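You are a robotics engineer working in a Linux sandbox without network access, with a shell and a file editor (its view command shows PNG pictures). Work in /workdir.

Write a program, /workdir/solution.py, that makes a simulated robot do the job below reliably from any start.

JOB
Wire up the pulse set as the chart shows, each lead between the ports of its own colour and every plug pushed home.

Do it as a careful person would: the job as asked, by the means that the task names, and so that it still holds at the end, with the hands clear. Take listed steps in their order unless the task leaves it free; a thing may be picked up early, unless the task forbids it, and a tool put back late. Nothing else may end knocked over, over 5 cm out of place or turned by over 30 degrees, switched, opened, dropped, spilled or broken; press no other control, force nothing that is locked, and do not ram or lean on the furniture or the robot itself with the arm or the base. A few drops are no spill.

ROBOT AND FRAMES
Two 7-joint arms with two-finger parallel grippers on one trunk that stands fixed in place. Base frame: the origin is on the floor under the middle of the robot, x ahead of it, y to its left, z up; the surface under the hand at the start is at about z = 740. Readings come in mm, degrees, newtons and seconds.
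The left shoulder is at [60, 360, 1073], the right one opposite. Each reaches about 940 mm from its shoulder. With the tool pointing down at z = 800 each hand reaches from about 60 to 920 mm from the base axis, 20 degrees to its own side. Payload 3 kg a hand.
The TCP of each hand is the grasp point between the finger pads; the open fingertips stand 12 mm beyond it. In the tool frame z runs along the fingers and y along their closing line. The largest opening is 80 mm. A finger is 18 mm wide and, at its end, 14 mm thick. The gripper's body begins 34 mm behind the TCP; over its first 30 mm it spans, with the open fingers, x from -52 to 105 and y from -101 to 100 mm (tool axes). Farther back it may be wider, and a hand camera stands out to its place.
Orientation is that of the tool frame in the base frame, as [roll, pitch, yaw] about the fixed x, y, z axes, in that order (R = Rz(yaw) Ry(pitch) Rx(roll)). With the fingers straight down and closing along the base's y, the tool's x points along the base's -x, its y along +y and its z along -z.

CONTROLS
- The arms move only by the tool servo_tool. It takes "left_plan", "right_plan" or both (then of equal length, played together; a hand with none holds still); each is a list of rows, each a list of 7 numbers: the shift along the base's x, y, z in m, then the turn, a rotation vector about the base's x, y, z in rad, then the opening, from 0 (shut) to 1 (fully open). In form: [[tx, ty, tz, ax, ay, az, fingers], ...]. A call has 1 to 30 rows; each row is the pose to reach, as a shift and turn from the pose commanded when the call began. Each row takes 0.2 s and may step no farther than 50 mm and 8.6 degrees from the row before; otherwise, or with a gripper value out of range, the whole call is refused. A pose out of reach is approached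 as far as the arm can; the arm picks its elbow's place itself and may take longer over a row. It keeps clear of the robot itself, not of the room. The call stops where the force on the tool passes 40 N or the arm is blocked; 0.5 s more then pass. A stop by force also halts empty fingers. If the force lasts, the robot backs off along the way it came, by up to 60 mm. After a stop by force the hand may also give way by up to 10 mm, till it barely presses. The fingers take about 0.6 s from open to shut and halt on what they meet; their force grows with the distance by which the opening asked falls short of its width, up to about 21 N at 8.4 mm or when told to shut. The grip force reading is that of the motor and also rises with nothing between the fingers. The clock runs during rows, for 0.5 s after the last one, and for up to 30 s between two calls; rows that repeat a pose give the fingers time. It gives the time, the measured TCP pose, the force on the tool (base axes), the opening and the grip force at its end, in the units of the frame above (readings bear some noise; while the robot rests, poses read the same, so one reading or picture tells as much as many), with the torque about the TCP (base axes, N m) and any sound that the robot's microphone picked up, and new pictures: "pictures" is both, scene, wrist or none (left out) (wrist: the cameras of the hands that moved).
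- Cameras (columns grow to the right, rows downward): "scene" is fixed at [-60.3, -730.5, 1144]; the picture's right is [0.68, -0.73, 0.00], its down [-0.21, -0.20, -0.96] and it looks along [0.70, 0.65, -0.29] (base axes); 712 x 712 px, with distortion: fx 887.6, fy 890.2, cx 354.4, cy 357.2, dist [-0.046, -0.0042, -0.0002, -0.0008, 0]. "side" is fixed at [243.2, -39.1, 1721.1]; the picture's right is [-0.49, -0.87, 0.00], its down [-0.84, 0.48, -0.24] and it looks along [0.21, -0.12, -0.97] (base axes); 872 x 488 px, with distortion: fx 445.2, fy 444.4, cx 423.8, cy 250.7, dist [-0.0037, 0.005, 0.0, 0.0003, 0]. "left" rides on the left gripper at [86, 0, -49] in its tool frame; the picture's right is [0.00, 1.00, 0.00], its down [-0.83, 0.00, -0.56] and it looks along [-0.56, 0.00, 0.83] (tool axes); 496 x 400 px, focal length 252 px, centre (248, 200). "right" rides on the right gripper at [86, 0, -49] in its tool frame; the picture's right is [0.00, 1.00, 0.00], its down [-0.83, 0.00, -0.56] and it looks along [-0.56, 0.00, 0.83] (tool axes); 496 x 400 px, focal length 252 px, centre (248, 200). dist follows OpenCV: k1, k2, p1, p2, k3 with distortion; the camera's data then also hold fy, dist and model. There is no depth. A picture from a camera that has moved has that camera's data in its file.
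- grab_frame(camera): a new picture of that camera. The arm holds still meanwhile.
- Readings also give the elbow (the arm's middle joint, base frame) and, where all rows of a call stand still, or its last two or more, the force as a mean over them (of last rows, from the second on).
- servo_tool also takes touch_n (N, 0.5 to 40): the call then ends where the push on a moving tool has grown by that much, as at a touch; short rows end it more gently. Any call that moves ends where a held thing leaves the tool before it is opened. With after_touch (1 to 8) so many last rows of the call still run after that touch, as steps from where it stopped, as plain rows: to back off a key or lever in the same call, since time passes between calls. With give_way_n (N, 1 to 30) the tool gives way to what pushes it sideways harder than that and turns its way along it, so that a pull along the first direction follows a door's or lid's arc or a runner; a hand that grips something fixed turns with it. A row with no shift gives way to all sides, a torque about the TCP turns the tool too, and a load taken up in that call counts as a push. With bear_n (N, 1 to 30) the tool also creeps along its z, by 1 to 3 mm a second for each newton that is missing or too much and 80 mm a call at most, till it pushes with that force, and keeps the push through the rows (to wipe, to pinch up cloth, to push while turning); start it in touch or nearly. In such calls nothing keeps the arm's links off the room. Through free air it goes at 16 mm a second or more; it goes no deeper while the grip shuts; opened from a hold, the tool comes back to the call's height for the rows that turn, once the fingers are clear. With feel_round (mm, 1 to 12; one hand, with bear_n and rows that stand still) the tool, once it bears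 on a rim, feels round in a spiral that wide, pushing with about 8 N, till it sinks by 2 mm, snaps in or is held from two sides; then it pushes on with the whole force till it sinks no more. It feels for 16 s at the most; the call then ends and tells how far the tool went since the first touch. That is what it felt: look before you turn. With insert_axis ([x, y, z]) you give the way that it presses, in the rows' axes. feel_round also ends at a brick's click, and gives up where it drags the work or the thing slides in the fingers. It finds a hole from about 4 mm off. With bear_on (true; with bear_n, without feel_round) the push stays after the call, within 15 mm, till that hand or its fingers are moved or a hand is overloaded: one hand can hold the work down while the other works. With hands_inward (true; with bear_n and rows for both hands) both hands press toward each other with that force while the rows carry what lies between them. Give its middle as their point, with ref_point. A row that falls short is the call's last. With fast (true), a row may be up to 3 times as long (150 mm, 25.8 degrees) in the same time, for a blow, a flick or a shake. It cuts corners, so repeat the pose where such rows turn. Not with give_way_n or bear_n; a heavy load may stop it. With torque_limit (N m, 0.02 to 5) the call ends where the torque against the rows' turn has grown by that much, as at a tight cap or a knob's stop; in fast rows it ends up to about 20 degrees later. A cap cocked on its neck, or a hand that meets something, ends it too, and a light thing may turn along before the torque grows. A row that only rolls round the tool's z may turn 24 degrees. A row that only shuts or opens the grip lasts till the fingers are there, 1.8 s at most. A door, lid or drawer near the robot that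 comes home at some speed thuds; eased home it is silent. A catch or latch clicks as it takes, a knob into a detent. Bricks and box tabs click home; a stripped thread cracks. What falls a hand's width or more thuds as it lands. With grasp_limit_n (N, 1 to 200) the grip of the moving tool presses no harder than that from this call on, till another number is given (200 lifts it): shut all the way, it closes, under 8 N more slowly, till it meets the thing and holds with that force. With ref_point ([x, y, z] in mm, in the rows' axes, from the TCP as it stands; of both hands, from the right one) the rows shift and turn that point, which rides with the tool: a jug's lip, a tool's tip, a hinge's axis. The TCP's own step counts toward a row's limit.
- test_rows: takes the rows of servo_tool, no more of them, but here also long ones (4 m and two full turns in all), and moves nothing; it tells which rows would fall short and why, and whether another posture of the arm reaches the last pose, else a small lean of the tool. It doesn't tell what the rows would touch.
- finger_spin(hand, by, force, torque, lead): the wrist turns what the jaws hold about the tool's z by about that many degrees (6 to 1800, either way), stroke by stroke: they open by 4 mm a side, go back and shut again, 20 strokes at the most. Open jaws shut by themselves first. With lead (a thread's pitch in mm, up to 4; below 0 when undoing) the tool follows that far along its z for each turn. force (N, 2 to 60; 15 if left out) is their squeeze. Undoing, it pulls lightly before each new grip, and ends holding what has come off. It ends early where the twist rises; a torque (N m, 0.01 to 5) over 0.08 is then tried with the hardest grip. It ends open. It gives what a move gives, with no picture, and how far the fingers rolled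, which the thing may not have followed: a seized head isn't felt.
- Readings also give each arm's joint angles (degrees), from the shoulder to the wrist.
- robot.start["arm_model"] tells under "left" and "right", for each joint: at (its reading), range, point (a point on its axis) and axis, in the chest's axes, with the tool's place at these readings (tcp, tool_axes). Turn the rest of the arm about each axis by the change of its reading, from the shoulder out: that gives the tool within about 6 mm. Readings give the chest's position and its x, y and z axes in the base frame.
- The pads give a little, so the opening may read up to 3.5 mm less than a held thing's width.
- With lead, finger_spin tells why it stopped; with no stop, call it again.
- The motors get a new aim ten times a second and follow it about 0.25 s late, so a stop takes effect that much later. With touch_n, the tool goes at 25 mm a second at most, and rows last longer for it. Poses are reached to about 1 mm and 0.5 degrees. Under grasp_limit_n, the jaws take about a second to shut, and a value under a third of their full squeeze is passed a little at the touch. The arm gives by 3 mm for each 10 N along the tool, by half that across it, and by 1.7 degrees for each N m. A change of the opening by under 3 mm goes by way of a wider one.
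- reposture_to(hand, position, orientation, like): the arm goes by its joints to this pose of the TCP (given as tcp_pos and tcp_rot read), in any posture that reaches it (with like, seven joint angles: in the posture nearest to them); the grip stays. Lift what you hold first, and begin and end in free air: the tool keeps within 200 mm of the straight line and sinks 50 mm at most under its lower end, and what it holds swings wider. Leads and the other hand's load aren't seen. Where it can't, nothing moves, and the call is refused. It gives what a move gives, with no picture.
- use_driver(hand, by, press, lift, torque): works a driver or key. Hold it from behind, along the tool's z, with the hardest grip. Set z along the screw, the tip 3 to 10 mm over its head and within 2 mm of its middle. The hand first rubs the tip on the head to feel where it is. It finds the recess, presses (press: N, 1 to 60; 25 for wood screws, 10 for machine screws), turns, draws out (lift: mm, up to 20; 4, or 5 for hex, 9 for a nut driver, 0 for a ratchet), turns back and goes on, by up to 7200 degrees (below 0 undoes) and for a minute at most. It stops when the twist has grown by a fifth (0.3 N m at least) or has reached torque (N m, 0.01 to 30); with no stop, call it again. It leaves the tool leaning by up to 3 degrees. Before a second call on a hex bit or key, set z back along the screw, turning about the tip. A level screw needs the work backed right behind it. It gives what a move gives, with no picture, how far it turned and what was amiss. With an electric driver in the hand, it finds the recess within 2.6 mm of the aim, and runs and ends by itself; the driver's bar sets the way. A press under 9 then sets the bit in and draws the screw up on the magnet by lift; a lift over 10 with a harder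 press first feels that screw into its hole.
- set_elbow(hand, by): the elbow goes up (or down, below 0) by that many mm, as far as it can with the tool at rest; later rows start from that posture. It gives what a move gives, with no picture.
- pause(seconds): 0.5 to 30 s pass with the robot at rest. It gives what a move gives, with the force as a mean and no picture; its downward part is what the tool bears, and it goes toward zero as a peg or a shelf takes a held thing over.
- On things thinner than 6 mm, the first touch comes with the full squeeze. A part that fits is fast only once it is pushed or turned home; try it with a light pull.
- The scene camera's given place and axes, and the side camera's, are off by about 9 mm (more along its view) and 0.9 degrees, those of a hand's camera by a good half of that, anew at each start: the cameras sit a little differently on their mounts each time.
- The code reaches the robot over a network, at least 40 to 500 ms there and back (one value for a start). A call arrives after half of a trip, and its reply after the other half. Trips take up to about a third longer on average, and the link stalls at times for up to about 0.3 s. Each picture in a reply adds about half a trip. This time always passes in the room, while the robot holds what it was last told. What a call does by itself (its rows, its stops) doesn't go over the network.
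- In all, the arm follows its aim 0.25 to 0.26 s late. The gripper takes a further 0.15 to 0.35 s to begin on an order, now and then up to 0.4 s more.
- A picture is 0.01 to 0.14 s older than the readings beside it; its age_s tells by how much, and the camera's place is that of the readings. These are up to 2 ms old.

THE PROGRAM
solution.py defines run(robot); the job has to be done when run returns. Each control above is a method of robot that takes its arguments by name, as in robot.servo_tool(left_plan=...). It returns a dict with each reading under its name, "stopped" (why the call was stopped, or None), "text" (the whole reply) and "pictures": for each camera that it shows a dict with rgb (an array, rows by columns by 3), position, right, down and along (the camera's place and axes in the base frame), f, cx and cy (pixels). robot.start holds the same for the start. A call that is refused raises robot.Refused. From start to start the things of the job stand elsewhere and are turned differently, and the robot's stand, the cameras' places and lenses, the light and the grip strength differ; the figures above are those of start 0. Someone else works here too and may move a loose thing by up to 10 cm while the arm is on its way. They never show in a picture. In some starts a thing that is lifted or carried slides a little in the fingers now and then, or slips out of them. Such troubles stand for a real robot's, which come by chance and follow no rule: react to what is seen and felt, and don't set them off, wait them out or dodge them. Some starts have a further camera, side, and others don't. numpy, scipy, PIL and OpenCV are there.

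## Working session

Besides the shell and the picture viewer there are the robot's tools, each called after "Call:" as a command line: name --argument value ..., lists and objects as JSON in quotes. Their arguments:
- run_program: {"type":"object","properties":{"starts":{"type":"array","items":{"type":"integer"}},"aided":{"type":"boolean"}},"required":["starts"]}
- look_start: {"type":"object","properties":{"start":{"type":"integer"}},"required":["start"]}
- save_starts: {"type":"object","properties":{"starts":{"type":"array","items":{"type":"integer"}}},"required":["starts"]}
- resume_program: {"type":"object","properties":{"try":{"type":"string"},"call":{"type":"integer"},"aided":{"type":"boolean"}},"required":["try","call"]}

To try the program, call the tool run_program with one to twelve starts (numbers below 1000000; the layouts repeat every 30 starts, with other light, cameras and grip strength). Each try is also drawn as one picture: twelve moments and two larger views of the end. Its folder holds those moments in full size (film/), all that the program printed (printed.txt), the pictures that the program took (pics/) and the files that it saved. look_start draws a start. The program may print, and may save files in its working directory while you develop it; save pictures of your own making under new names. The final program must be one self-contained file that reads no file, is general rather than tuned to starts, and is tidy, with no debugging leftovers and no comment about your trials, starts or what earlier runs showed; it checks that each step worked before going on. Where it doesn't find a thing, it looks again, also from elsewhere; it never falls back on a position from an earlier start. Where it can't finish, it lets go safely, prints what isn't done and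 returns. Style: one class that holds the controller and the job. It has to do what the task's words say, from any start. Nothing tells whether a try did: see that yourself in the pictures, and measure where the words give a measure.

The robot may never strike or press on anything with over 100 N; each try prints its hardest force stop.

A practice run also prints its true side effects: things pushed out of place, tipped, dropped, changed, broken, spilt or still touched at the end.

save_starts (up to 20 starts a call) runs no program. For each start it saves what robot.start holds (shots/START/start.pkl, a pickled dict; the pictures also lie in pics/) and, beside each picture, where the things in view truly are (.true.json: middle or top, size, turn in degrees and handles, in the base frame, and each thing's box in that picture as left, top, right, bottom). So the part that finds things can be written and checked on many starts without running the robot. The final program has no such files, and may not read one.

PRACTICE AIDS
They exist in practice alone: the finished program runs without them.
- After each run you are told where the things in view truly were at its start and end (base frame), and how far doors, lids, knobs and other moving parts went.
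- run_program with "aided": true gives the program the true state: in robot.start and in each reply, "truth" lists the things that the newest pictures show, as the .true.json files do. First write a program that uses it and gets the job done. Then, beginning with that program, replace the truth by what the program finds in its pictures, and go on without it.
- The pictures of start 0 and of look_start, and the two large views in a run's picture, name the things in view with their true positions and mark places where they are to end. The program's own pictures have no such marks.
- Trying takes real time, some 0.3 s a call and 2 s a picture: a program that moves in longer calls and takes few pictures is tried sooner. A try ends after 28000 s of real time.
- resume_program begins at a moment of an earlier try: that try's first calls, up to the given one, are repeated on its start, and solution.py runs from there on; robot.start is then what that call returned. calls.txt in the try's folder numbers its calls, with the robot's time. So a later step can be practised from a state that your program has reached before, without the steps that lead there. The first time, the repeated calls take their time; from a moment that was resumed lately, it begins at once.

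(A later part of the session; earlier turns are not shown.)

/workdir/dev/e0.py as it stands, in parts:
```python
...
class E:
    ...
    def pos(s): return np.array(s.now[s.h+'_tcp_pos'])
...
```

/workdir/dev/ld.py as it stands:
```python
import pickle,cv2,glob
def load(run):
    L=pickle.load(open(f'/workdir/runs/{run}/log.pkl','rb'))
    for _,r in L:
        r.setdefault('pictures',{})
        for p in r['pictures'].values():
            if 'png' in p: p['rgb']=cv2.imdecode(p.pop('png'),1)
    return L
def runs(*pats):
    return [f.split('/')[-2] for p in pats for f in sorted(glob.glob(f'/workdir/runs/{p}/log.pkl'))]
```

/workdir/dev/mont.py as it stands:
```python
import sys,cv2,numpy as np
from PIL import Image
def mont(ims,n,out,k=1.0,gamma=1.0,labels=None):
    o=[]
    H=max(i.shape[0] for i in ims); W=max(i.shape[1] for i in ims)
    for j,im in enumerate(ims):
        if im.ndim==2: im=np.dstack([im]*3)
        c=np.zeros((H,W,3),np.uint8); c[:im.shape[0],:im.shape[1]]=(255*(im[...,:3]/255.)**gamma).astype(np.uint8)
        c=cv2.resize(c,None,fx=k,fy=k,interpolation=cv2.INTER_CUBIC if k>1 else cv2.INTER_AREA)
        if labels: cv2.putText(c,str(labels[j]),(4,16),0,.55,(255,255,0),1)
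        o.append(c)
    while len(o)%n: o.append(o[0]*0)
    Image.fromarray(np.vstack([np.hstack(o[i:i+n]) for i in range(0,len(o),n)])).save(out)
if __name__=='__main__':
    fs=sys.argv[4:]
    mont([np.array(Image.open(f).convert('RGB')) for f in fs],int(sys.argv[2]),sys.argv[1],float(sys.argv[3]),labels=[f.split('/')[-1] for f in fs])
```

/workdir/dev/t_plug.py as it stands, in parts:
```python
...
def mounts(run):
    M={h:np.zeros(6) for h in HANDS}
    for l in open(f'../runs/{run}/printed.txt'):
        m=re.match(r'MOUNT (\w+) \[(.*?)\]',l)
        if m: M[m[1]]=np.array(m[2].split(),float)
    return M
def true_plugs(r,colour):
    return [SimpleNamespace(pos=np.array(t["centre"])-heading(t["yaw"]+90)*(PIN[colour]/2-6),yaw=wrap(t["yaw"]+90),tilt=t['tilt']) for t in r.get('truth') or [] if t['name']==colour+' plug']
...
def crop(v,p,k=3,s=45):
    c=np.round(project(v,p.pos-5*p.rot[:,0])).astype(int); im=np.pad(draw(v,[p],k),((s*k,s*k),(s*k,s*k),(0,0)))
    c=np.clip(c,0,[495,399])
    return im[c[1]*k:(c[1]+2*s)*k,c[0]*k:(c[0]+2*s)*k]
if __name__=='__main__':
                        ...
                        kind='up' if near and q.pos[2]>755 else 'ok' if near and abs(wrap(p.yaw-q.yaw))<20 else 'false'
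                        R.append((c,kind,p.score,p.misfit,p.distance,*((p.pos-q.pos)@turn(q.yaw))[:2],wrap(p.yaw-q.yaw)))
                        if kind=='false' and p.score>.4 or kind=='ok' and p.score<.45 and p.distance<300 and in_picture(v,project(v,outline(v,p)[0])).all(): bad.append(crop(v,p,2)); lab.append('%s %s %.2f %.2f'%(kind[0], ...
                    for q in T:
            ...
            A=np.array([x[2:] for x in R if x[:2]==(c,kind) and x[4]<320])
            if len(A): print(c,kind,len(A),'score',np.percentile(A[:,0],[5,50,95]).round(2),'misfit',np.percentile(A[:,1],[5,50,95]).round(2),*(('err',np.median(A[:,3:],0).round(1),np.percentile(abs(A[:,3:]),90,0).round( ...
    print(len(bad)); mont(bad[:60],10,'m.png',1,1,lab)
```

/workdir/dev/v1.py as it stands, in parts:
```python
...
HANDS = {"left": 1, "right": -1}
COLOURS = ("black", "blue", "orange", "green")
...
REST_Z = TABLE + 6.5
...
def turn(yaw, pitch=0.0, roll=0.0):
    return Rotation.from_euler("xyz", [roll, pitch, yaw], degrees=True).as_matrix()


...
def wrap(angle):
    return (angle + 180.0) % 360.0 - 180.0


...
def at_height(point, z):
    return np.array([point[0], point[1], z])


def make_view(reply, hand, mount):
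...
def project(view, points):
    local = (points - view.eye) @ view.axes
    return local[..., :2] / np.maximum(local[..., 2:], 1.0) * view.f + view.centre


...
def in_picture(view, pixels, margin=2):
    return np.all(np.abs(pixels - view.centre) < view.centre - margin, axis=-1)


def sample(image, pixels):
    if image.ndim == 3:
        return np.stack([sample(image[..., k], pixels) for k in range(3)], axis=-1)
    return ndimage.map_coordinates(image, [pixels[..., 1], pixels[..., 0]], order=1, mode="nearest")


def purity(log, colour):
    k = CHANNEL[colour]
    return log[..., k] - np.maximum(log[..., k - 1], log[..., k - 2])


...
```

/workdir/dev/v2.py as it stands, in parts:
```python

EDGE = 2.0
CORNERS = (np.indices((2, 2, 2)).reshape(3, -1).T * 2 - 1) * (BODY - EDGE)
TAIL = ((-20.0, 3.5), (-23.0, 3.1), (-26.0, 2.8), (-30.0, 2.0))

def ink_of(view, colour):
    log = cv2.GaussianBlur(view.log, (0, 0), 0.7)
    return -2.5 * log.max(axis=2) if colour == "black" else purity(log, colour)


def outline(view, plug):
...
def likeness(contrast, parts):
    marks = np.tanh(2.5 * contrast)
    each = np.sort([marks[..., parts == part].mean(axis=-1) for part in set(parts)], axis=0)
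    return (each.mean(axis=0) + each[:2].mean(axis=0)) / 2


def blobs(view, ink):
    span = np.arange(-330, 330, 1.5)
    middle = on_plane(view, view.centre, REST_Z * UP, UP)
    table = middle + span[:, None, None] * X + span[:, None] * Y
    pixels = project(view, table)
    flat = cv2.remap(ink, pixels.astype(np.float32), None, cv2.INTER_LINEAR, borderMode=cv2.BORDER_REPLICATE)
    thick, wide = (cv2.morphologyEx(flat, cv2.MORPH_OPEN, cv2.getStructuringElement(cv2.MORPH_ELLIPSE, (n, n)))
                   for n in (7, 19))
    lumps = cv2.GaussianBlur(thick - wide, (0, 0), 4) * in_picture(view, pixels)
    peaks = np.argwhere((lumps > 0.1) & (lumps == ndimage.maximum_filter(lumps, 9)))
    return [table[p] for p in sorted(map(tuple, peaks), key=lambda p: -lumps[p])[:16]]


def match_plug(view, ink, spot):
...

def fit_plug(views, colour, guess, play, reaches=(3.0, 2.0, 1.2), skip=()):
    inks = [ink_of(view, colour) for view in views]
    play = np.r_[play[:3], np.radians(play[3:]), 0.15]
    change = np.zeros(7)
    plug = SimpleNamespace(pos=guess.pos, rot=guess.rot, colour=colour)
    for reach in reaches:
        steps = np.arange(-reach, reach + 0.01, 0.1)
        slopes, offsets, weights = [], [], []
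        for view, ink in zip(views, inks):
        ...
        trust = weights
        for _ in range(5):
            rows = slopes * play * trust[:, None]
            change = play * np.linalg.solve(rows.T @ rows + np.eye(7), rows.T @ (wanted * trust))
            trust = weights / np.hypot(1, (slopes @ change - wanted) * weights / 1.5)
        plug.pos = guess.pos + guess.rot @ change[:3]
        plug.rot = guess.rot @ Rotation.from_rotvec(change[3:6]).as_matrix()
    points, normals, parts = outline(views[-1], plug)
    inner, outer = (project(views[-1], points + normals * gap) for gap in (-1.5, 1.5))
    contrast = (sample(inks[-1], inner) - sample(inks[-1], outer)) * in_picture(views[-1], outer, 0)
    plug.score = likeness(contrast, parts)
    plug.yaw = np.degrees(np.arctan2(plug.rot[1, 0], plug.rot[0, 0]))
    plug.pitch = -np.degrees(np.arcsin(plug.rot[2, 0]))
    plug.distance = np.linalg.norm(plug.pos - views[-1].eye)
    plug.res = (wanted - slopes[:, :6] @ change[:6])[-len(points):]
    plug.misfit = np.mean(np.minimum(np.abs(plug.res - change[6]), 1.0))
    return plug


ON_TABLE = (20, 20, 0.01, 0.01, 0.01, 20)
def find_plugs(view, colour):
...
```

View /workdir/dev/m.png

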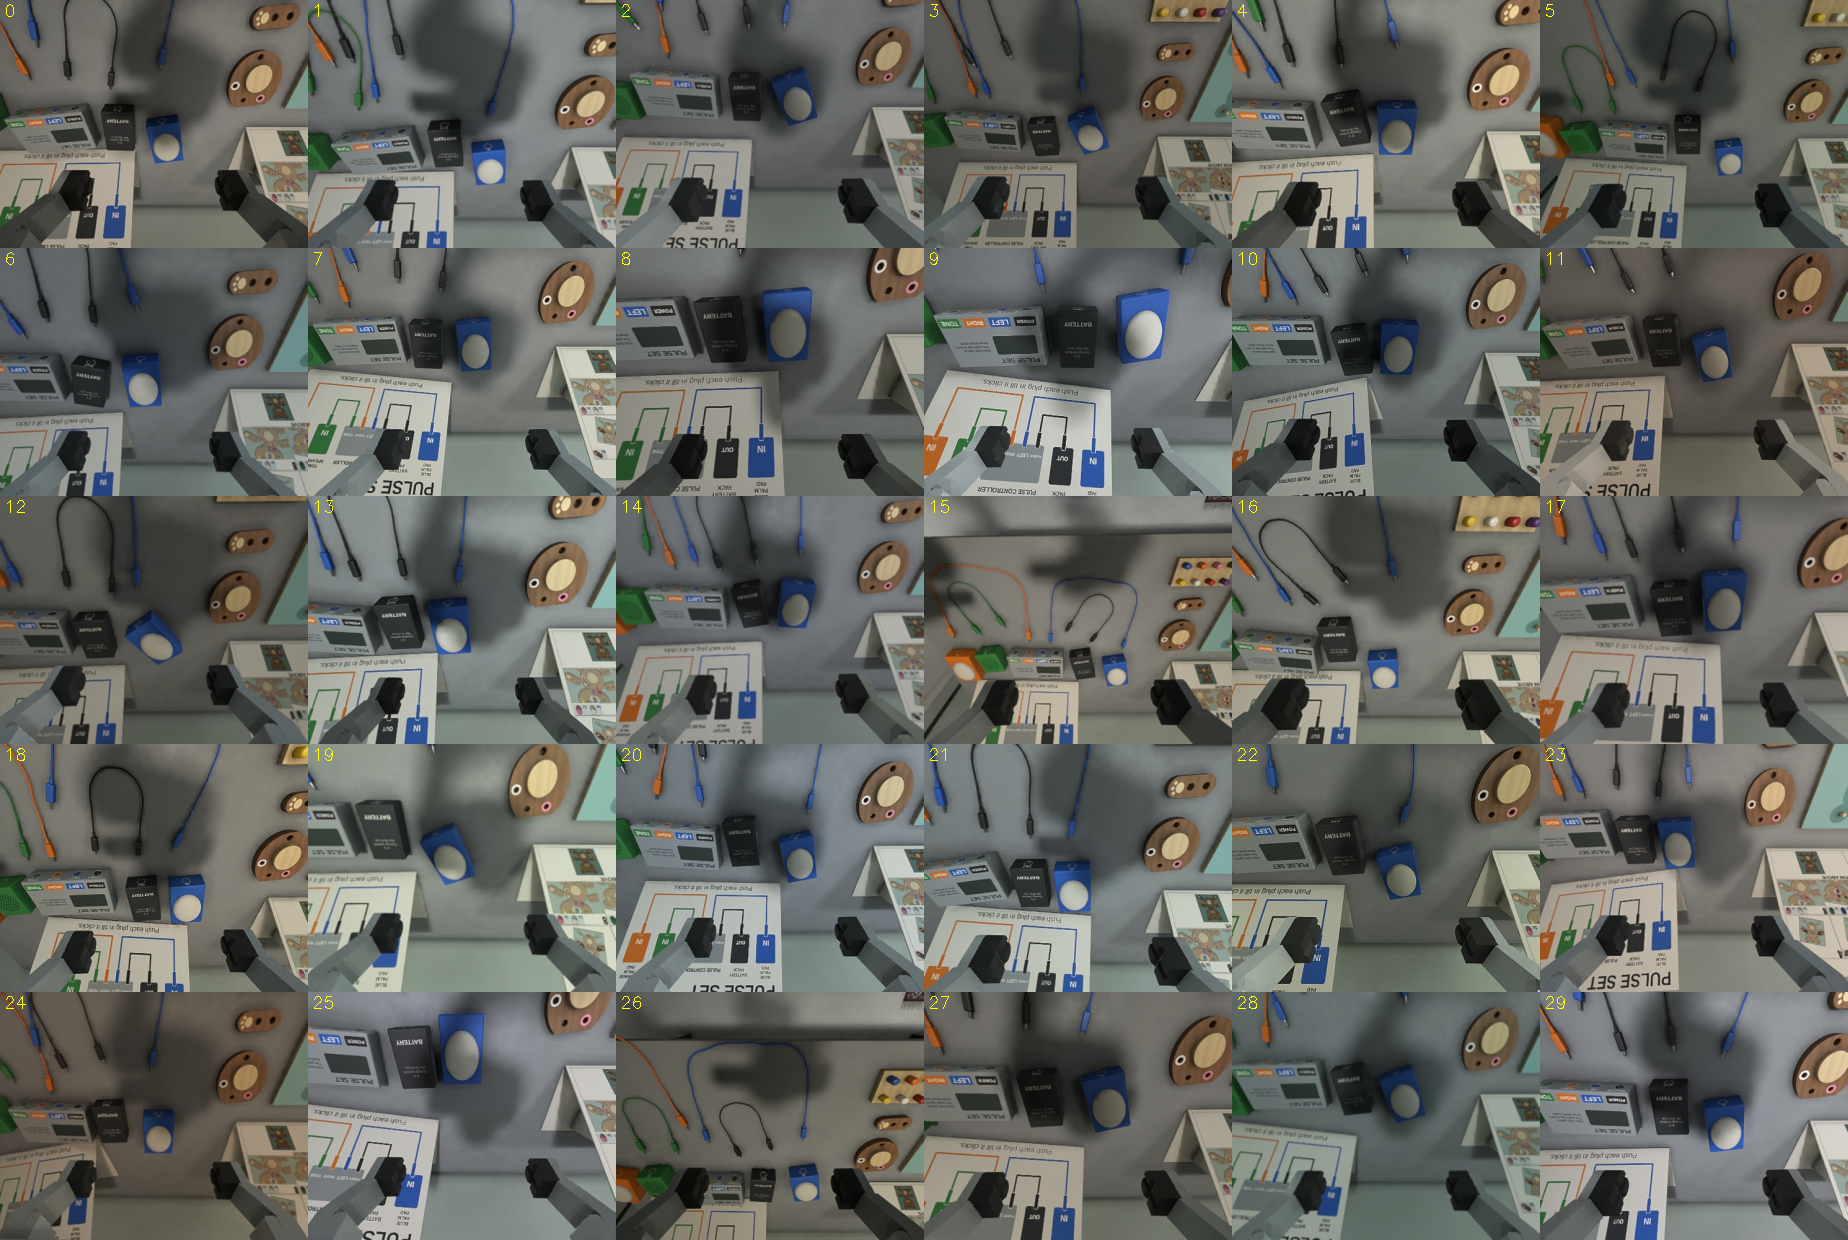

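```bash
cd /workdir/dev; sed -i 's/(c\[0\]+2\*s)\*k\]$/(c[0]+2*s)*k].copy()/; s/mont(bad\[:60\],10,.m.png.,1,1,lab)/n=len(bad)\/\/40+1; mont(bad[::n],10,"m.png",1,1,lab[::n])/' t_plug.py; export OMP_NUM_THREADS=1; time python3 t_plug.py '007_start7'
```

```text
007_start7 1.305431604385376
black ok 30 score [0.58 0.99 1.  ] misfit [0.21 0.27 0.39] err [-0.8 -0.  -0.1] [2.1 1.  1.2]
black up 1 score [0.28 0.28 0.28] misfit [0.51 0.51 0.51]
black false 248 score [0.25 0.51 0.75] misfit [0.26 0.41 0.55]
blue ok 28 score [0.8  0.85 0.9 ] misfit [0.11 0.18 0.25] err [-0.8  0.2  0.2] [1.4 0.4 0.7]
blue false 34 score [0.21 0.3  0.43] misfit [0.35 0.47 0.57]
orange ok 30 score [0.71 0.82 0.88] misfit [0.16 0.22 0.27] err [-0.6  0.4  0.2] [1.4 0.6 1.2]
orange false 42 score [0.21 0.33 0.43] misfit [0.35 0.45 0.54]
green ok 30 score [0.4  0.79 0.89] misfit [0.14 0.19 0.29] err [-1.2  0.3  0.4] [2.5 1.  1.5]
green up 11 score [0.25 0.41 0.67] misfit [0.25 0.36 0.44]
green false 37 score [0.21 0.29 0.4 ] misfit [0.38 0.47 0.58]
294
real	0m55.323s
user	0m54.232s
sys	0m1.028s
```

View /workdir/dev/m.png

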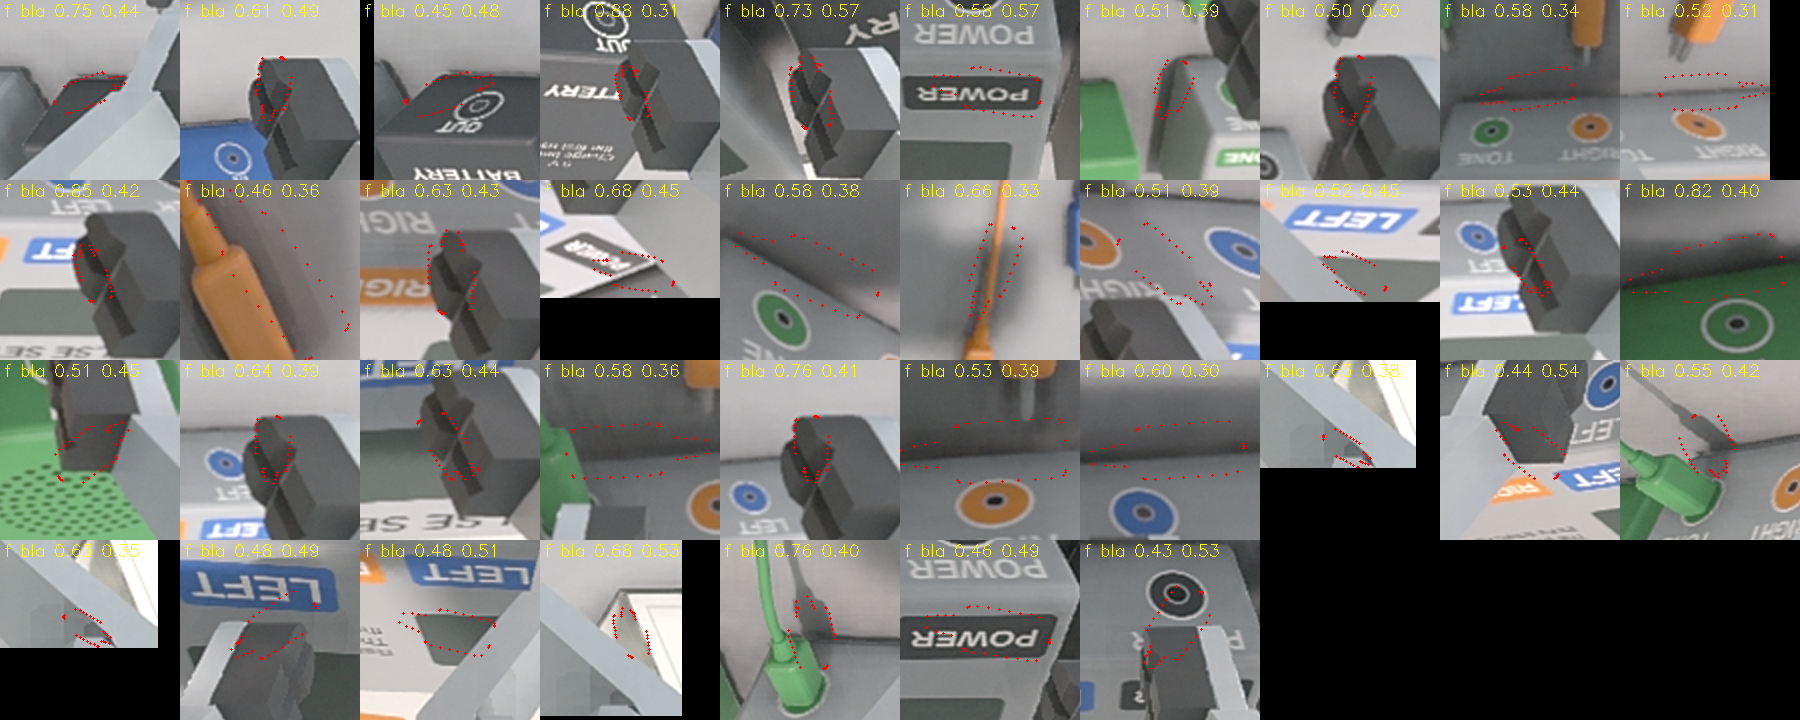

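```bash
cd /workdir/dev; cat > t_close.py <<'E'
from t_plug import *
np.set_printoptions(linewidth=200,suppress=True)
RES={c:[] for c in COLOURS}; ims=[];lab=[]
for run in runs('007_*'):
    L=load(run); M=mounts(run)
    for k,(tag,r) in enumerate(L):
        for h in HANDS:
            if h in r['pictures'] and 23<r[h+'_opening']<25 and 780<r[h+'_tcp_pos'][2]<786:
                v=make_view(r,h,M[h]); v0=make_view(L[k-1][1],h,M[h]); v00=make_view(L[k-2][1],h,M[h])
                c,q=min([(c,q) for c in COLOURS for q in true_plugs(r,c)],key=lambda cq:np.linalg.norm(cq[1].pos-v.pos))
                if np.linalg.norm((q.pos-v.pos)[:2])>5: continue
                q.rot=turn(q.yaw); q.pos[2]+=.5
                p=fit_plug([v00,v0,v],c,q,ON_TABLE); p2=fit_plug([v00,v0,v],c,q,(20,20,5,1,10,20))
                RES[c].append(p.res)
                print(run[-1],k,c[:3],((p.pos-q.pos)@q.rot).round(1),round(wrap(p.yaw-q.yaw),1),'%.2f %.2f'%(p.score,p.misfit),'| free',((p2.pos-q.pos)@q.rot).round(1),round(p2.pitch,1),q.tilt)
                if c=='black' or k<60: ims.append(crop(v,p,3,50)); lab.append(run[-1]+' %d'%k)
for c in COLOURS:
    m=np.median(RES[c],0); n=len(m)//2; print(c,((m[:n]+m[n:])/2).round(2))
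mont(ims[:12],6,'m.png',1,1,lab)
E
python3 t_close.py
```

```text
0 24 gre [-1.  -0.4  0. ] -0.0 0.85 0.19 | free [-1.8 -0.5  1.9] 8.5 90
0 44 gre [-0.3 -0.2 -0. ] 0.4 0.87 0.22 | free [ 0.  -0.2 -0. ] 5.8 90
0 65 ora [-0.8 -0.7  0. ] -0.2 0.85 0.25 | free [-1.7 -0.7  2.3] 9.1 90
0 83 ora [-0.8  0.3 -0. ] 0.2 0.75 0.31 | free [ 0.1  0.3 -0.9] 4.5 90
0 105 bla [-0.6 -0.  -0. ] -0.1 0.93 0.27 | free [ 0.1 -0.  -1.3] -0.2 90
0 123 bla [-0.3 -0.4 -0. ] 0.4 0.97 0.23 | free [ 0.6 -0.4 -1.4] -0.1 90
3 24 gre [-1.1  0.4 -0. ] 0.2 0.92 0.21 | free [-0.6  0.4 -0.3] 5.9 90
3 42 gre [-1.2  0.5 -0. ] 0.5 0.91 0.21 | free [-1.1  0.5  0.3] 4.6 90
3 63 ora [-0.8  0.3  0. ] 0.5 0.88 0.23 | free [-1.3  0.2  1.5] 9.6 90
3 84 ora [-1.2 -0.2  0. ] -0.2 0.89 0.20 | free [-2.4 -0.2  2. ] 4.5 90
3 104 bla [-1.7  0.2 -0. ] 2.0 0.17 0.45 | free [-0.7  0.6 -0.1] 7.6 90
3 125 bla [-2.  -0.6 -0. ] 0.1 0.99 0.20 | free [-0.6 -0.8 -2.1] -3.6 90
3 146 blu [-2.8 -0.4 -0. ] 0.3 0.90 0.20 | free [-1.9 -0.4 -1.1] 1.7 90
3 167 blu [-3.   0.2 -0. ] 0.5 0.88 0.24 | free [-2.6  0.2 -0.2] 3.7 91
4 24 gre [ 0.   0.1 -0. ] 0.3 0.88 0.26 | free [ 0.5  0.1 -0.3] 5.4 90
4 45 gre [-0.3  0.4 -0. ] -0.4 0.84 0.31 | free [ 1.   0.4 -1.3] 4.7 90
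4 66 ora [-0.4  0.2  0. ] 0.2 0.88 0.21 | free [-0.8  0.2  1.4] 7.8 90
4 86 ora [-0.4  0.3  0. ] -0.1 0.88 0.31 | free [-0.9  0.4  1.9] 11.4 90
4 108 bla [-0.9  0.2 -0. ] 0.2 0.68 0.23 | free [-0.3  0.2 -1. ] -1.6 90
4 127 bla [-0.9 -0.4 -0. ] 0.1 0.98 0.22 | free [-0.4 -0.4 -0.9] -1.6 90
4 147 blu [-1.4 -0.2 -0. ] 0.6 0.86 0.23 | free [-0.9 -0.2 -0.4] 1.9 90
4 168 blu [-0.9  0.2 -0. ] 0.3 0.86 0.25 | free [-0.2  0.2 -0.7] 2.7 90
7 24 gre [-0.7  0.1 -0. ] -0.0 0.91 0.16 | free [-0.5  0.1 -0. ] 4.7 90
7 44 gre [-0.7 -0.5 -0. ] 0.3 0.91 0.19 | free [-0.1 -0.4 -0.7] 2.7 90
7 65 ora [-0.6 -0.   0. ] 0.1 0.89 0.21 | free [-1.1 -0.1  1.3] 6.2 90
7 86 ora [-0.3 -0.1  0. ] -0.6 0.89 0.22 | free [-0.6 -0.1  0.9] 4.1 90
7 108 bla [-1.1 -0.1 -0. ] 0.1 0.76 0.27 | free [-0.2 -0.  -1.4] -1.1 90
7 129 bla [-0.8  0.1 -0. ] -0.2 0.86 0.24 | free [ 0.4  0.1 -1.5] -0.3 90
7 150 blu [-1.6  0.4 -0. ] 0.4 0.86 0.21 | free [-1.3  0.4 -0.2] 2.7 90
7 171 blu [-0.9  0.1 -0. ] -0.1 0.91 0.16 | free [-0.6  0.2 -0.3] 2.4 90
black [-0.5  -0.61 -0.7  -0.46 -0.41 -0.69 -0.74 -0.74 -0.74 -0.73 -0.71 -0.17 -0.31 -0.15 -0.37]
blue [-0.1  -0.23 -0.35 -0.21 -0.12 -0.16 -0.12 -0.05 -0.13 -0.17 -0.17  0.52  0.34  0.08 -0.05]
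orange [ 0.21  0.04 -0.18 -0.27 -0.21  0.2   0.44  0.37  0.14  0.22  0.15  0.33  0.24  0.03  0.11]
green [-0.27 -0.42 -0.55 -0.5  -0.47 -0.26 -0.2  -0.23 -0.35 -0.41 -0.47  0.07  0.01 -0.19 -0.24]
```

View /workdir/dev/m.png

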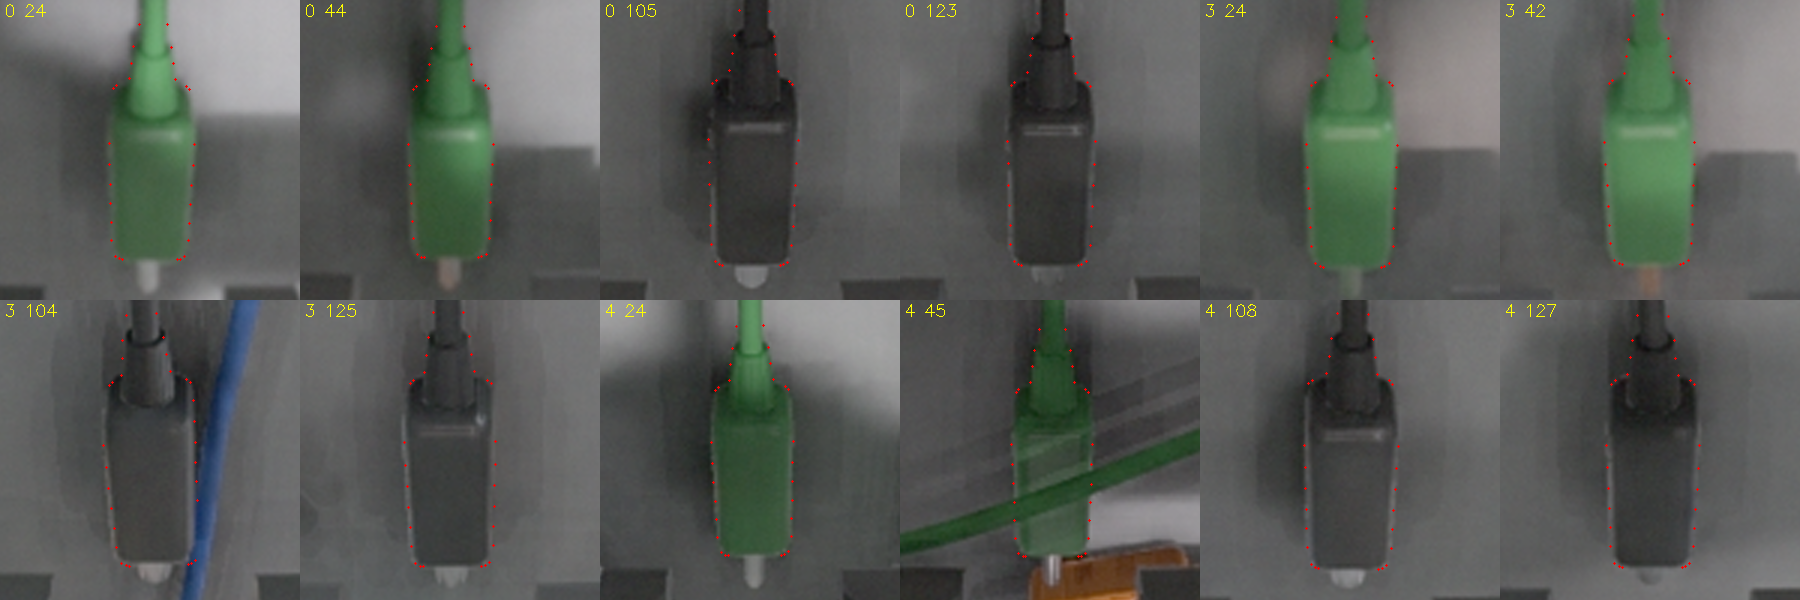

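```bash
cd /workdir/dev; python3 - <<'E'
s=open('v2.py').read()
s=s.replace("TAIL = ((-20.0, 3.5), (-23.0, 3.1), (-26.0, 2.8), (-30.0, 2.0))","TAIL = ((-21.0, 3.7), (-23.5, 3.3), (-26.0, 2.9), (-31.0, 2.0))\nFINGER_ROW = 272")
s=s.replace("EDGE = 2.0","EDGE = 2.4")
s=s.replace("return -2.5 * log.max(axis=2)","return -2 * log.max(axis=2)")
s=s.replace("* in_picture(view, pixels)\n    peaks","* in_picture(view, pixels) * (pixels[..., 1] < FINGER_ROW)\n    peaks")
s=s.replace("""    inner, outer = (project(views[-1], points + normals * gap) for gap in (-1.5, 1.5))
    contrast = (sample(inks[-1], inner) - sample(inks[-1], outer)) * in_picture(views[-1], outer, 0)
    plug.score = likeness(contrast, parts)
""","""    inner, outer, beyond = (sample(inks[-1], project(views[-1], points + normals * gap)) for gap in (-1.6, 1.2, 4))
    contrast = (inner - outer - np.clip(outer - beyond, 0, 0.2)) * in_picture(views[-1], project(views[-1], points))
    plug.score = likeness(contrast, parts)
    plug.cable = cable_behind(views[-1], inks[-1], plug)
""")
s=s.replace('''def fit_plug(''','''def cable_behind(view, ink, plug):
    back = np.arange(4.0, 30.0, 3.0)[:, None]
    bends = np.linspace(-0.7, 0.7, 41)[:, None, None]
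    paths = plug.pos + (-(27 + back) * X + bends * back * (0.4 + back / 40) * Y) @ plug.rot.T
    left, middle, right = (sample(ink, project(view, paths + gap * plug.rot[:, 1])) for gap in (-4, 0, 4))
    return np.tanh(2.5 * np.maximum(middle - np.maximum(left, right), 0)).mean(axis=1).max()


def fit_plug(''')
open('v2.py','w').write(s)
s=open('t_plug.py').read()
s=s.replace("p.score,p.misfit","p.score,p.cable").replace("'misfit'","'cable'")
s=s.replace("kind=='false' and p.score>.4 or kind=='ok' and p.score<.45","kind=='false' and p.score+p.cable/2>.6 or kind=='ok' and p.score+p.cable/2<.8")
s=s.replace("                        R.append((c,kind","                        if not in_picture(v,project(v,p.pos+np.outer([-45,20],p.rot[:,0]))).all(): continue\n                        R.append((c,kind")
open('t_plug.py','w').write(s)
E
export OMP_NUM_THREADS=1; time python3 t_plug.py '007_*'
```

```text
007_start0 1.1144094467163086
007_start3 0.7603540420532227
007_start4 0.7829031944274902
007_start7 0.967292308807373
black ok 105 score [0.43 0.94 1.  ] cable [0.85 1.   1.  ] err [-0.6 -0.1 -0.1] [2.6 1.8 3.7]
black up 7 score [0.26 0.41 0.57] cable [0.18 0.44 0.87]
black false 739 score [0.21 0.33 0.59] cable [0.1  0.66 1.  ]
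black miss 6 score [0. 0. 0.] cable [0. 0. 0.]
blue ok 83 score [0.58 0.73 0.87] cable [0.82 0.89 0.92] err [-0.7  0.1  0.4] [1.6 0.7 1. ]
blue false 23 score [0.2  0.27 0.33] cable [0.02 0.28 0.55]
blue miss 4 score [0. 0. 0.] cable [0. 0. 0.]
orange ok 78 score [0.3  0.66 0.84] cable [0.74 0.88 0.92] err [-0.4  0.4  0.2] [1.8 0.9 1.2]
orange up 2 score [0.22 0.25 0.28] cable [0.83 0.87 0.92]
orange false 23 score [0.21 0.25 0.33] cable [0.06 0.15 0.32]
orange miss 5 score [0. 0. 0.] cable [0. 0. 0.]
green ok 57 score [0.52 0.77 0.91] cable [0.78 0.89 0.96] err [-0.9  0.1  0.2] [1.7 0.7 1. ]
green up 13 score [0.22 0.37 0.52] cable [0.02 0.87 0.95]
green false 34 score [0.21 0.26 0.68] cable [0.02 0.07 0.66]
green miss 3 score [0. 0. 0.] cable [0. 0. 0.]
506
real	2m23.427s
user	2m23.179s
sys	0m0.776s
```

View /workdir/dev/m.png

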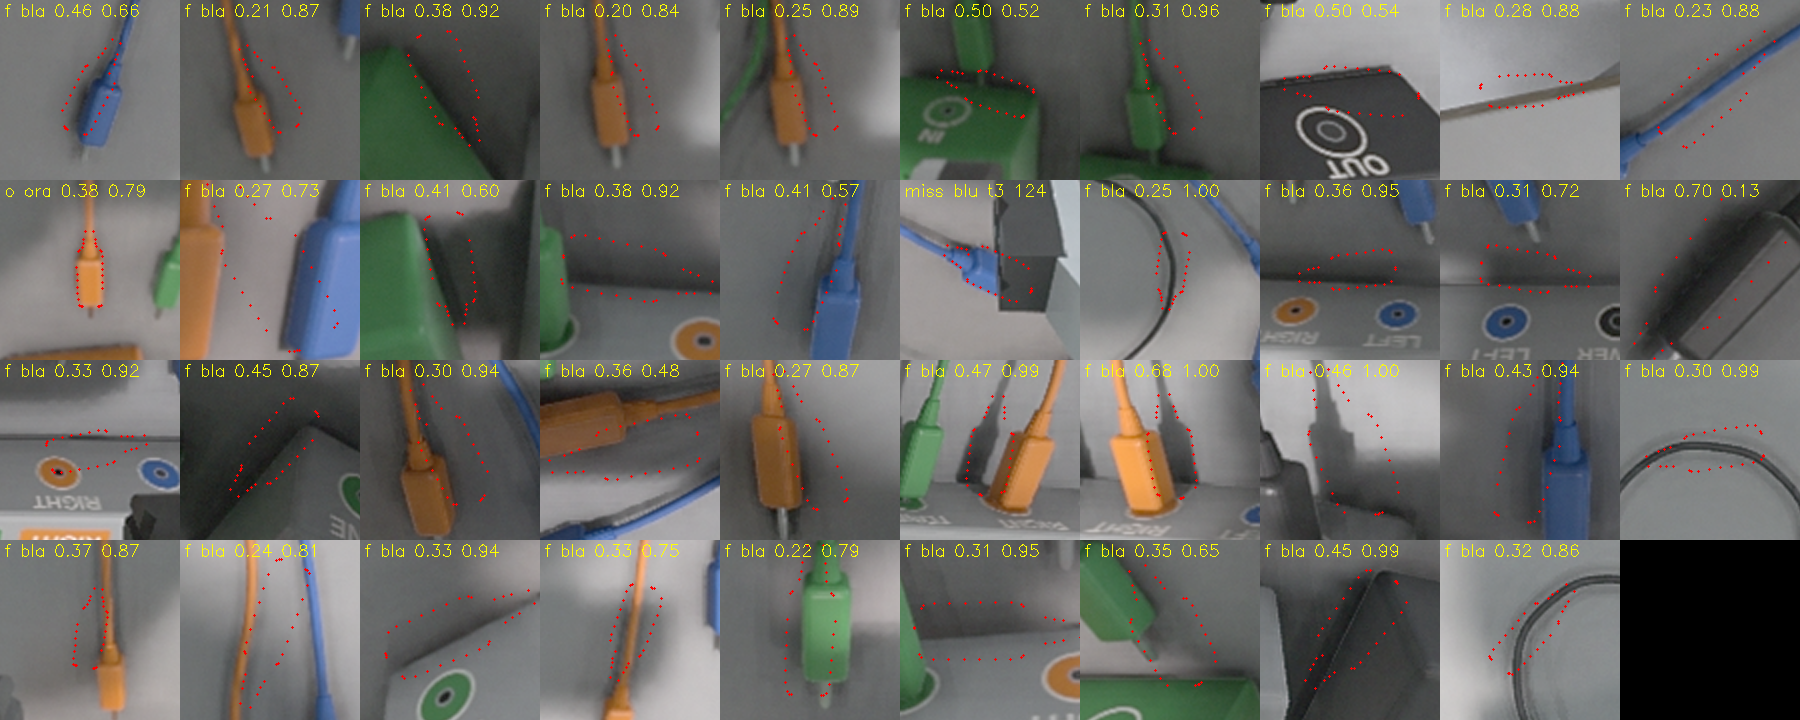

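```bash
cd /workdir/dev; cat > t_feat.py <<'E'
from t_plug import *
D=[]
offs=np.arange(-5,6.01,.5)
for run in runs(*sys.argv[1:]):
    L=load(run); M=mounts(run)
    for k,(tag,r) in enumerate(L):
        for h in HANDS:
            if h not in r['pictures'] or r[h+'_opening']<23 or r[h+'_tcp_pos'][2]<800 or r[h+'_tcp_pos'][2]>950: continue
            v=make_view(r,h,M[h]); c='black'; T=true_plugs(r,c); log=cv2.GaussianBlur(v.log,(0,0),.7)
            for p in find_plugs(v,c):
                if not in_picture(v,project(v,p.pos+np.outer([-45,20],p.rot[:,0]))).all() or p.distance>330: continue
                q=min(T,key=lambda q:np.linalg.norm(q.pos-p.pos))
                ok=np.linalg.norm(q.pos-p.pos)<6 and abs(wrap(p.yaw-q.yaw))<15
                pts,n,parts=outline(v,p)
                prof=sample(log,project(v,pts[:,None]+n[:,None]*offs[:,None]))
                back=np.arange(4.0,30.0,3.0)[:,None]; bends=np.linspace(-0.7,0.7,41)[:,None,None]
                paths=p.pos+(-(27+back)*X+bends*back*(0.4+back/40)*Y)@p.rot.T
                cab=np.stack([sample(log,project(v,paths+g*p.rot[:,1])) for g in (-6,-3.2,0,3.2,6)])
                D.append(dict(ok=ok,prof=prof,cab=cab,parts=parts,misfit=p.misfit,d=p.distance,im=crop(v,p,2),id=(run[-2:],k),score=p.score))
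pickle.dump(D,open('/tmp/feat.pkl','wb'))
E
export OMP_NUM_THREADS=1; time python3 t_feat.py '007_*'
cat > t_feat2.py <<'E'
import pickle,numpy as np
from mont import mont
D=pickle.load(open('/tmp/feat.pkl','rb')); ok=np.array([d['ok'] for d in D]); parts=D[0]['parts']
P=np.array([d['prof'] for d in D]); C=np.array([d['cab'] for d in D]); offs=np.arange(-5,6.01,.5)
at=lambda A,o:A[:,:,int(round((o+5)*2))]
def like(m):
    e=np.sort([m[:,parts==p].mean(1) for p in set(parts)],axis=0); return (e.mean(0)+e[:2].mean(0))/2
def rep(n,s):
    f=np.sort(s[~ok])[::-1]; print('%-34s'%n,'true pct',np.percentile(s[ok],[5,10,25,50]).round(2),'false top',f[[0,2,10,40]].round(2),'recall',[(s[ok]>f[k]).mean().round(2) for k in (0,2,10,40)])
ink=-2*P.max(-1); sat=np.ptp(P,axis=-1); ci=-2*C.max(-1); cs=np.ptp(C,axis=-1)
for gi,go in ((-1.5,1.5),(-2,1),(-1.5,.5),(-2,2)):
  for soft in (0,1):
    for gain in (1.5,2.5):
        c=at(ink,gi)-at(ink,go)-soft*np.clip(at(ink,go)-at(ink,go+3),0,.4)
        m=np.tanh(gain*c)*(np.maximum(at(sat,gi),at(sat,go))<.35)
        rep(str((gi,go,soft,gain)),like(m))
r=ci[:,2]-np.maximum(ci[:,1],ci[:,3])
for n,rr in (('plain',r),('sat',r*(cs[:,1:4].max(1)<.35))):
    cab=np.tanh(1.5*np.maximum(rr,0)).mean(-1).max(-1); rep('cab '+n,cab)
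c=at(ink,-2)-at(ink,1); s=like(np.tanh(1.5*c)*(np.maximum(at(sat,-2),at(sat,1))<.35))
rep('both',s+cab); rep('prod',s*cab); mis=np.array([d['misfit'] for d in D]); rep('mis',-mis); t=s+cab-mis; rep('all',t)
i=list(np.where(~ok)[0][np.argsort(-t[~ok])[:10]])+list(np.where(ok)[0][np.argsort(t[ok])[:10]])
mont([D[k]['im'] for k in i],10,'m.png',1,1,['%.2f %.2f %.2f'%(s[k],cab[k],mis[k]) for k in i])
E
python3 t_feat2.py | sed 's/np.float64//g'
```

```text
(-1.5, 1.5, 0, 1.5)                true pct [0.53 0.58 0.78 0.93] false top [0.8  0.76 0.66 0.57] recall [(0.7), (0.78), (0.85), (0.93)]
(-1.5, 1.5, 0, 2.5)                true pct [0.56 0.63 0.85 0.98] false top [0.92 0.85 0.8  0.69] recall [(0.66), (0.73), (0.81), (0.88)]
(-1.5, 1.5, 1, 1.5)                true pct [0.28 0.37 0.58 0.86] false top [0.72 0.65 0.52 0.42] recall [(0.62), (0.66), (0.79), (0.85)]
(-1.5, 1.5, 1, 2.5)                true pct [0.35 0.42 0.67 0.93] false top [0.82 0.75 0.59 0.47] recall [(0.61), (0.67), (0.79), (0.85)]
(-2, 1, 0, 1.5)                    true pct [0.45 0.53 0.72 0.89] false top [0.81 0.77 0.66 0.59] recall [(0.66), (0.7), (0.79), (0.83)]
(-2, 1, 0, 2.5)                    true pct [0.52 0.6  0.79 0.96] false top [0.93 0.88 0.81 0.71] recall [(0.59), (0.66), (0.74), (0.84)]
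(-2, 1, 1, 1.5)                    true pct [0.19 0.27 0.51 0.77] false top [0.72 0.63 0.53 0.44] recall [(0.57), (0.68), (0.74), (0.77)]
(-2, 1, 1, 2.5)                    true pct [0.22 0.32 0.56 0.83] false top [0.84 0.73 0.6  0.49] recall [(0.5), (0.67), (0.72), (0.77)]
(-1.5, 0.5, 0, 1.5)                true pct [0.39 0.45 0.73 0.88] false top [0.71 0.67 0.57 0.49] recall [(0.77), (0.78), (0.82), (0.87)]
(-1.5, 0.5, 0, 2.5)                true pct [0.44 0.55 0.8  0.95] false top [0.82 0.82 0.69 0.6 ] recall [(0.71), (0.72), (0.8), (0.87)]
(-1.5, 0.5, 1, 1.5)                true pct [0.05 0.14 0.5  0.74] false top [0.56 0.49 0.41 0.29] recall [(0.69), (0.76), (0.8), (0.84)]
(-1.5, 0.5, 1, 2.5)                true pct [0.05 0.16 0.6  0.82] false top [0.62 0.6  0.46 0.34] recall [(0.73), (0.73), (0.79), (0.85)]
(-2, 2, 0, 1.5)                    true pct [0.58 0.62 0.82 0.94] false top [0.88 0.81 0.72 0.64] recall [(0.62), (0.76), (0.82), (0.88)]
(-2, 2, 0, 2.5)                    true pct [0.59 0.7  0.86 0.98] false top [0.96 0.91 0.85 0.77] recall [(0.6), (0.72), (0.78), (0.84)]
(-2, 2, 1, 1.5)                    true pct [0.38 0.43 0.63 0.88] false top [0.8  0.75 0.61 0.51] recall [(0.6), (0.62), (0.78), (0.84)]
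(-2, 2, 1, 2.5)                    true pct [0.42 0.46 0.72 0.94] false top [0.88 0.86 0.74 0.57] recall [(0.59), (0.6), (0.72), (0.81)]
cab plain                          true pct [0.72 0.86 0.93 0.97] false top [1.   1.   0.99 0.94] recall [(0.12), (0.14), (0.19), (0.64)]
cab sat                            true pct [0.72 0.86 0.93 0.97] false top [1.   1.   0.98 0.89] recall [(0.12), (0.14), (0.28), (0.84)]
both                               true pct [1.28 1.42 1.69 1.83] false top [1.77 1.65 1.51 1.37] recall [(0.6), (0.76), (0.85), (0.92)]
prod                               true pct [0.39 0.45 0.7  0.84] false top [0.78 0.66 0.56 0.42] recall [(0.6), (0.76), (0.82), (0.93)]
mis                                true pct [-0.44 -0.39 -0.29 -0.25] false top [-0.18 -0.19 -0.22 -0.25] recall [(0.14), (0.15), (0.34), (0.56)]
all                                true pct [0.91 1.03 1.42 1.59] false top [1.45 1.35 1.21 1.01] recall [(0.71), (0.78), (0.83), (0.9)]
real	1m36.351s
user	1m35.949s
sys	0m0.504s
```

View /workdir/dev/m.png

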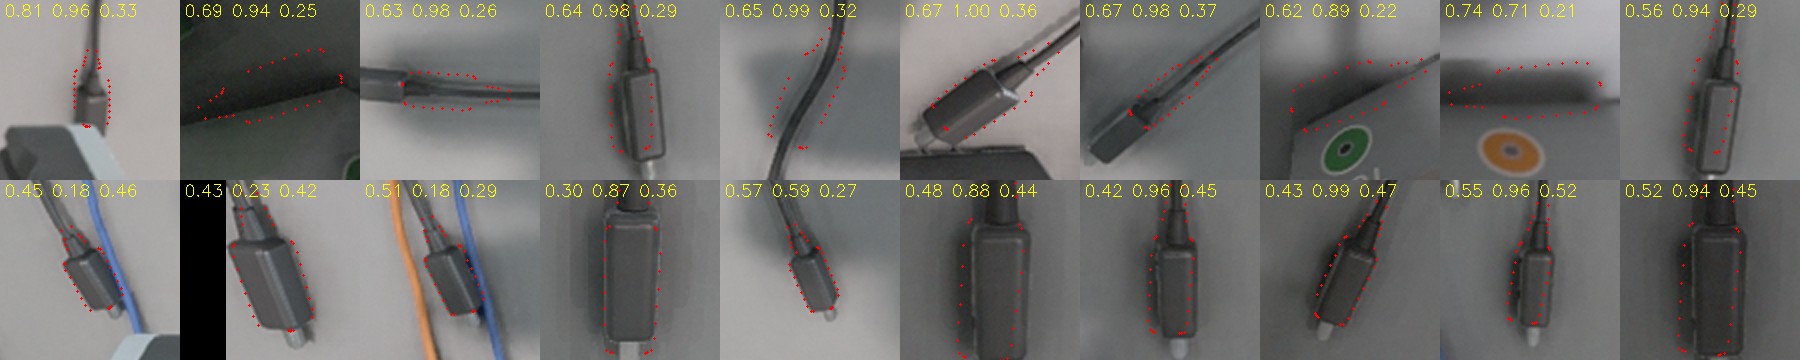

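```bash
cd /workdir/dev; python3 - <<'E'
s=open('v1.py').read()
a=s.index("def sample("); b=s.index("def purity(")
s=s[:a]+'''def sample(image, pixels):
    grid = pixels.reshape(-1, *np.atleast_2d(pixels).shape[-2:]).astype(np.float32)
    values = cv2.remap(image, grid, None, cv2.INTER_LINEAR, borderMode=cv2.BORDER_REPLICATE)
    return values.reshape(pixels.shape[:-1] + image.shape[2:])


'''+s[b:]
open('v1.py','w').write(s)
E
cat > t_black.py <<'E'
import t_plug as T
from t_plug import *
np.set_printoptions(suppress=True)
V=[]
for run in runs(*sys.argv[2:]):
    L=load(run); M=mounts(run)
    for k,(tag,r) in enumerate(L):
        for h in HANDS:
            if h not in r['pictures'] or r[h+'_opening']<23 or r[h+'_tcp_pos'][2]<780 or r[h+'_tcp_pos'][2]>950: continue
            v=make_view(r,h,M[h])
            for q in true_plugs(r,'black'):
                q.rot=turn(q.yaw); px=project(v,outline(v,q)[0])
                if q.pos[2]<750 and in_picture(v,px).all() and px[:,1].max()<285 and np.linalg.norm(q.pos-v.eye)<320: V.append((r,h,M[h],q))
print(len(V))
def variant(hp,sig,gain,blur):
    def ink_of(view,colour):
        d=-gain*cv2.GaussianBlur(view.log.max(axis=2),(0,0),blur)
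        return d-hp*cv2.GaussianBlur(d,(0,0),sig)
    return ink_of
for par in eval(sys.argv[1]):
    T.ink_of=variant(*par); rng=np.random.default_rng(0); E=[]; ims=[]
    for r,h,m,q in V:
        v=make_view(r,h,m); p=T.match_plug(v,T.ink_of(v,'black'),at_height(q.pos+rng.uniform(-4,4,3),REST_Z)); s0=p.score
        p=T.fit_plug([v],'black',p,ON_TABLE); e=(p.pos-q.pos)@q.rot
        E.append((e[0]+.8,e[1],wrap(p.yaw-q.yaw),p.score,s0)); ims.append(crop(v,p,2))
    E=np.array(E); bad=(abs(E[:,:3])>[3,1.5,4]).any(1)
    print(par,'bad',bad.sum(),'gross',(abs(E[:,:3])>[6,5,15]).any(1).sum(),'p90',np.percentile(abs(E[:,:3]),90,0).round(2),'score',np.percentile(E[:,3],[5,10,25,50]).round(2),'coarse',np.percentile(E[:,4],[2,10,50]).round(2))
i=np.where(bad)[0][:20]; mont([ims[k] for k in i],10,'m.png',1,1,[str(E[k,:4].round(1)) for k in i])
E
export OMP_NUM_THREADS=1; time python3 t_black.py '[(0,4,2,.7),(.8,5,3,.7),(1,3,4,.7),(1,2,6,.7),(.9,3,4,.6)]' '007_*'
```

```text
121
(0, 4, 2, 0.7) bad 22 gross 5 p90 [1.77 2.53 2.86] score [0.34 0.45 0.69 0.94] coarse [0.73 0.81 0.99]
(0.8, 5, 3, 0.7) bad 17 gross 9 p90 [1.35 1.34 2.58] score [0.31 0.37 0.61 0.91] coarse [0.51 0.57 0.96]
(1, 3, 4, 0.7) bad 23 gross 15 p90 [  1.69   1.65 159.52] score [0.06 0.19 0.49 0.77] coarse [0.33 0.42 0.8 ]
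(1, 2, 6, 0.7) bad 27 gross 17 p90 [ 3.31  1.86 16.64] score [-0.06  0.02  0.36  0.71] coarse [0.32 0.37 0.69]
(0.9, 3, 4, 0.6) bad 22 gross 12 p90 [1.53 1.6  4.96] score [0.05 0.26 0.53 0.83] coarse [0.45 0.5  0.87]
real	0m40.667s
user	0m40.313s
sys	0m0.280s
```

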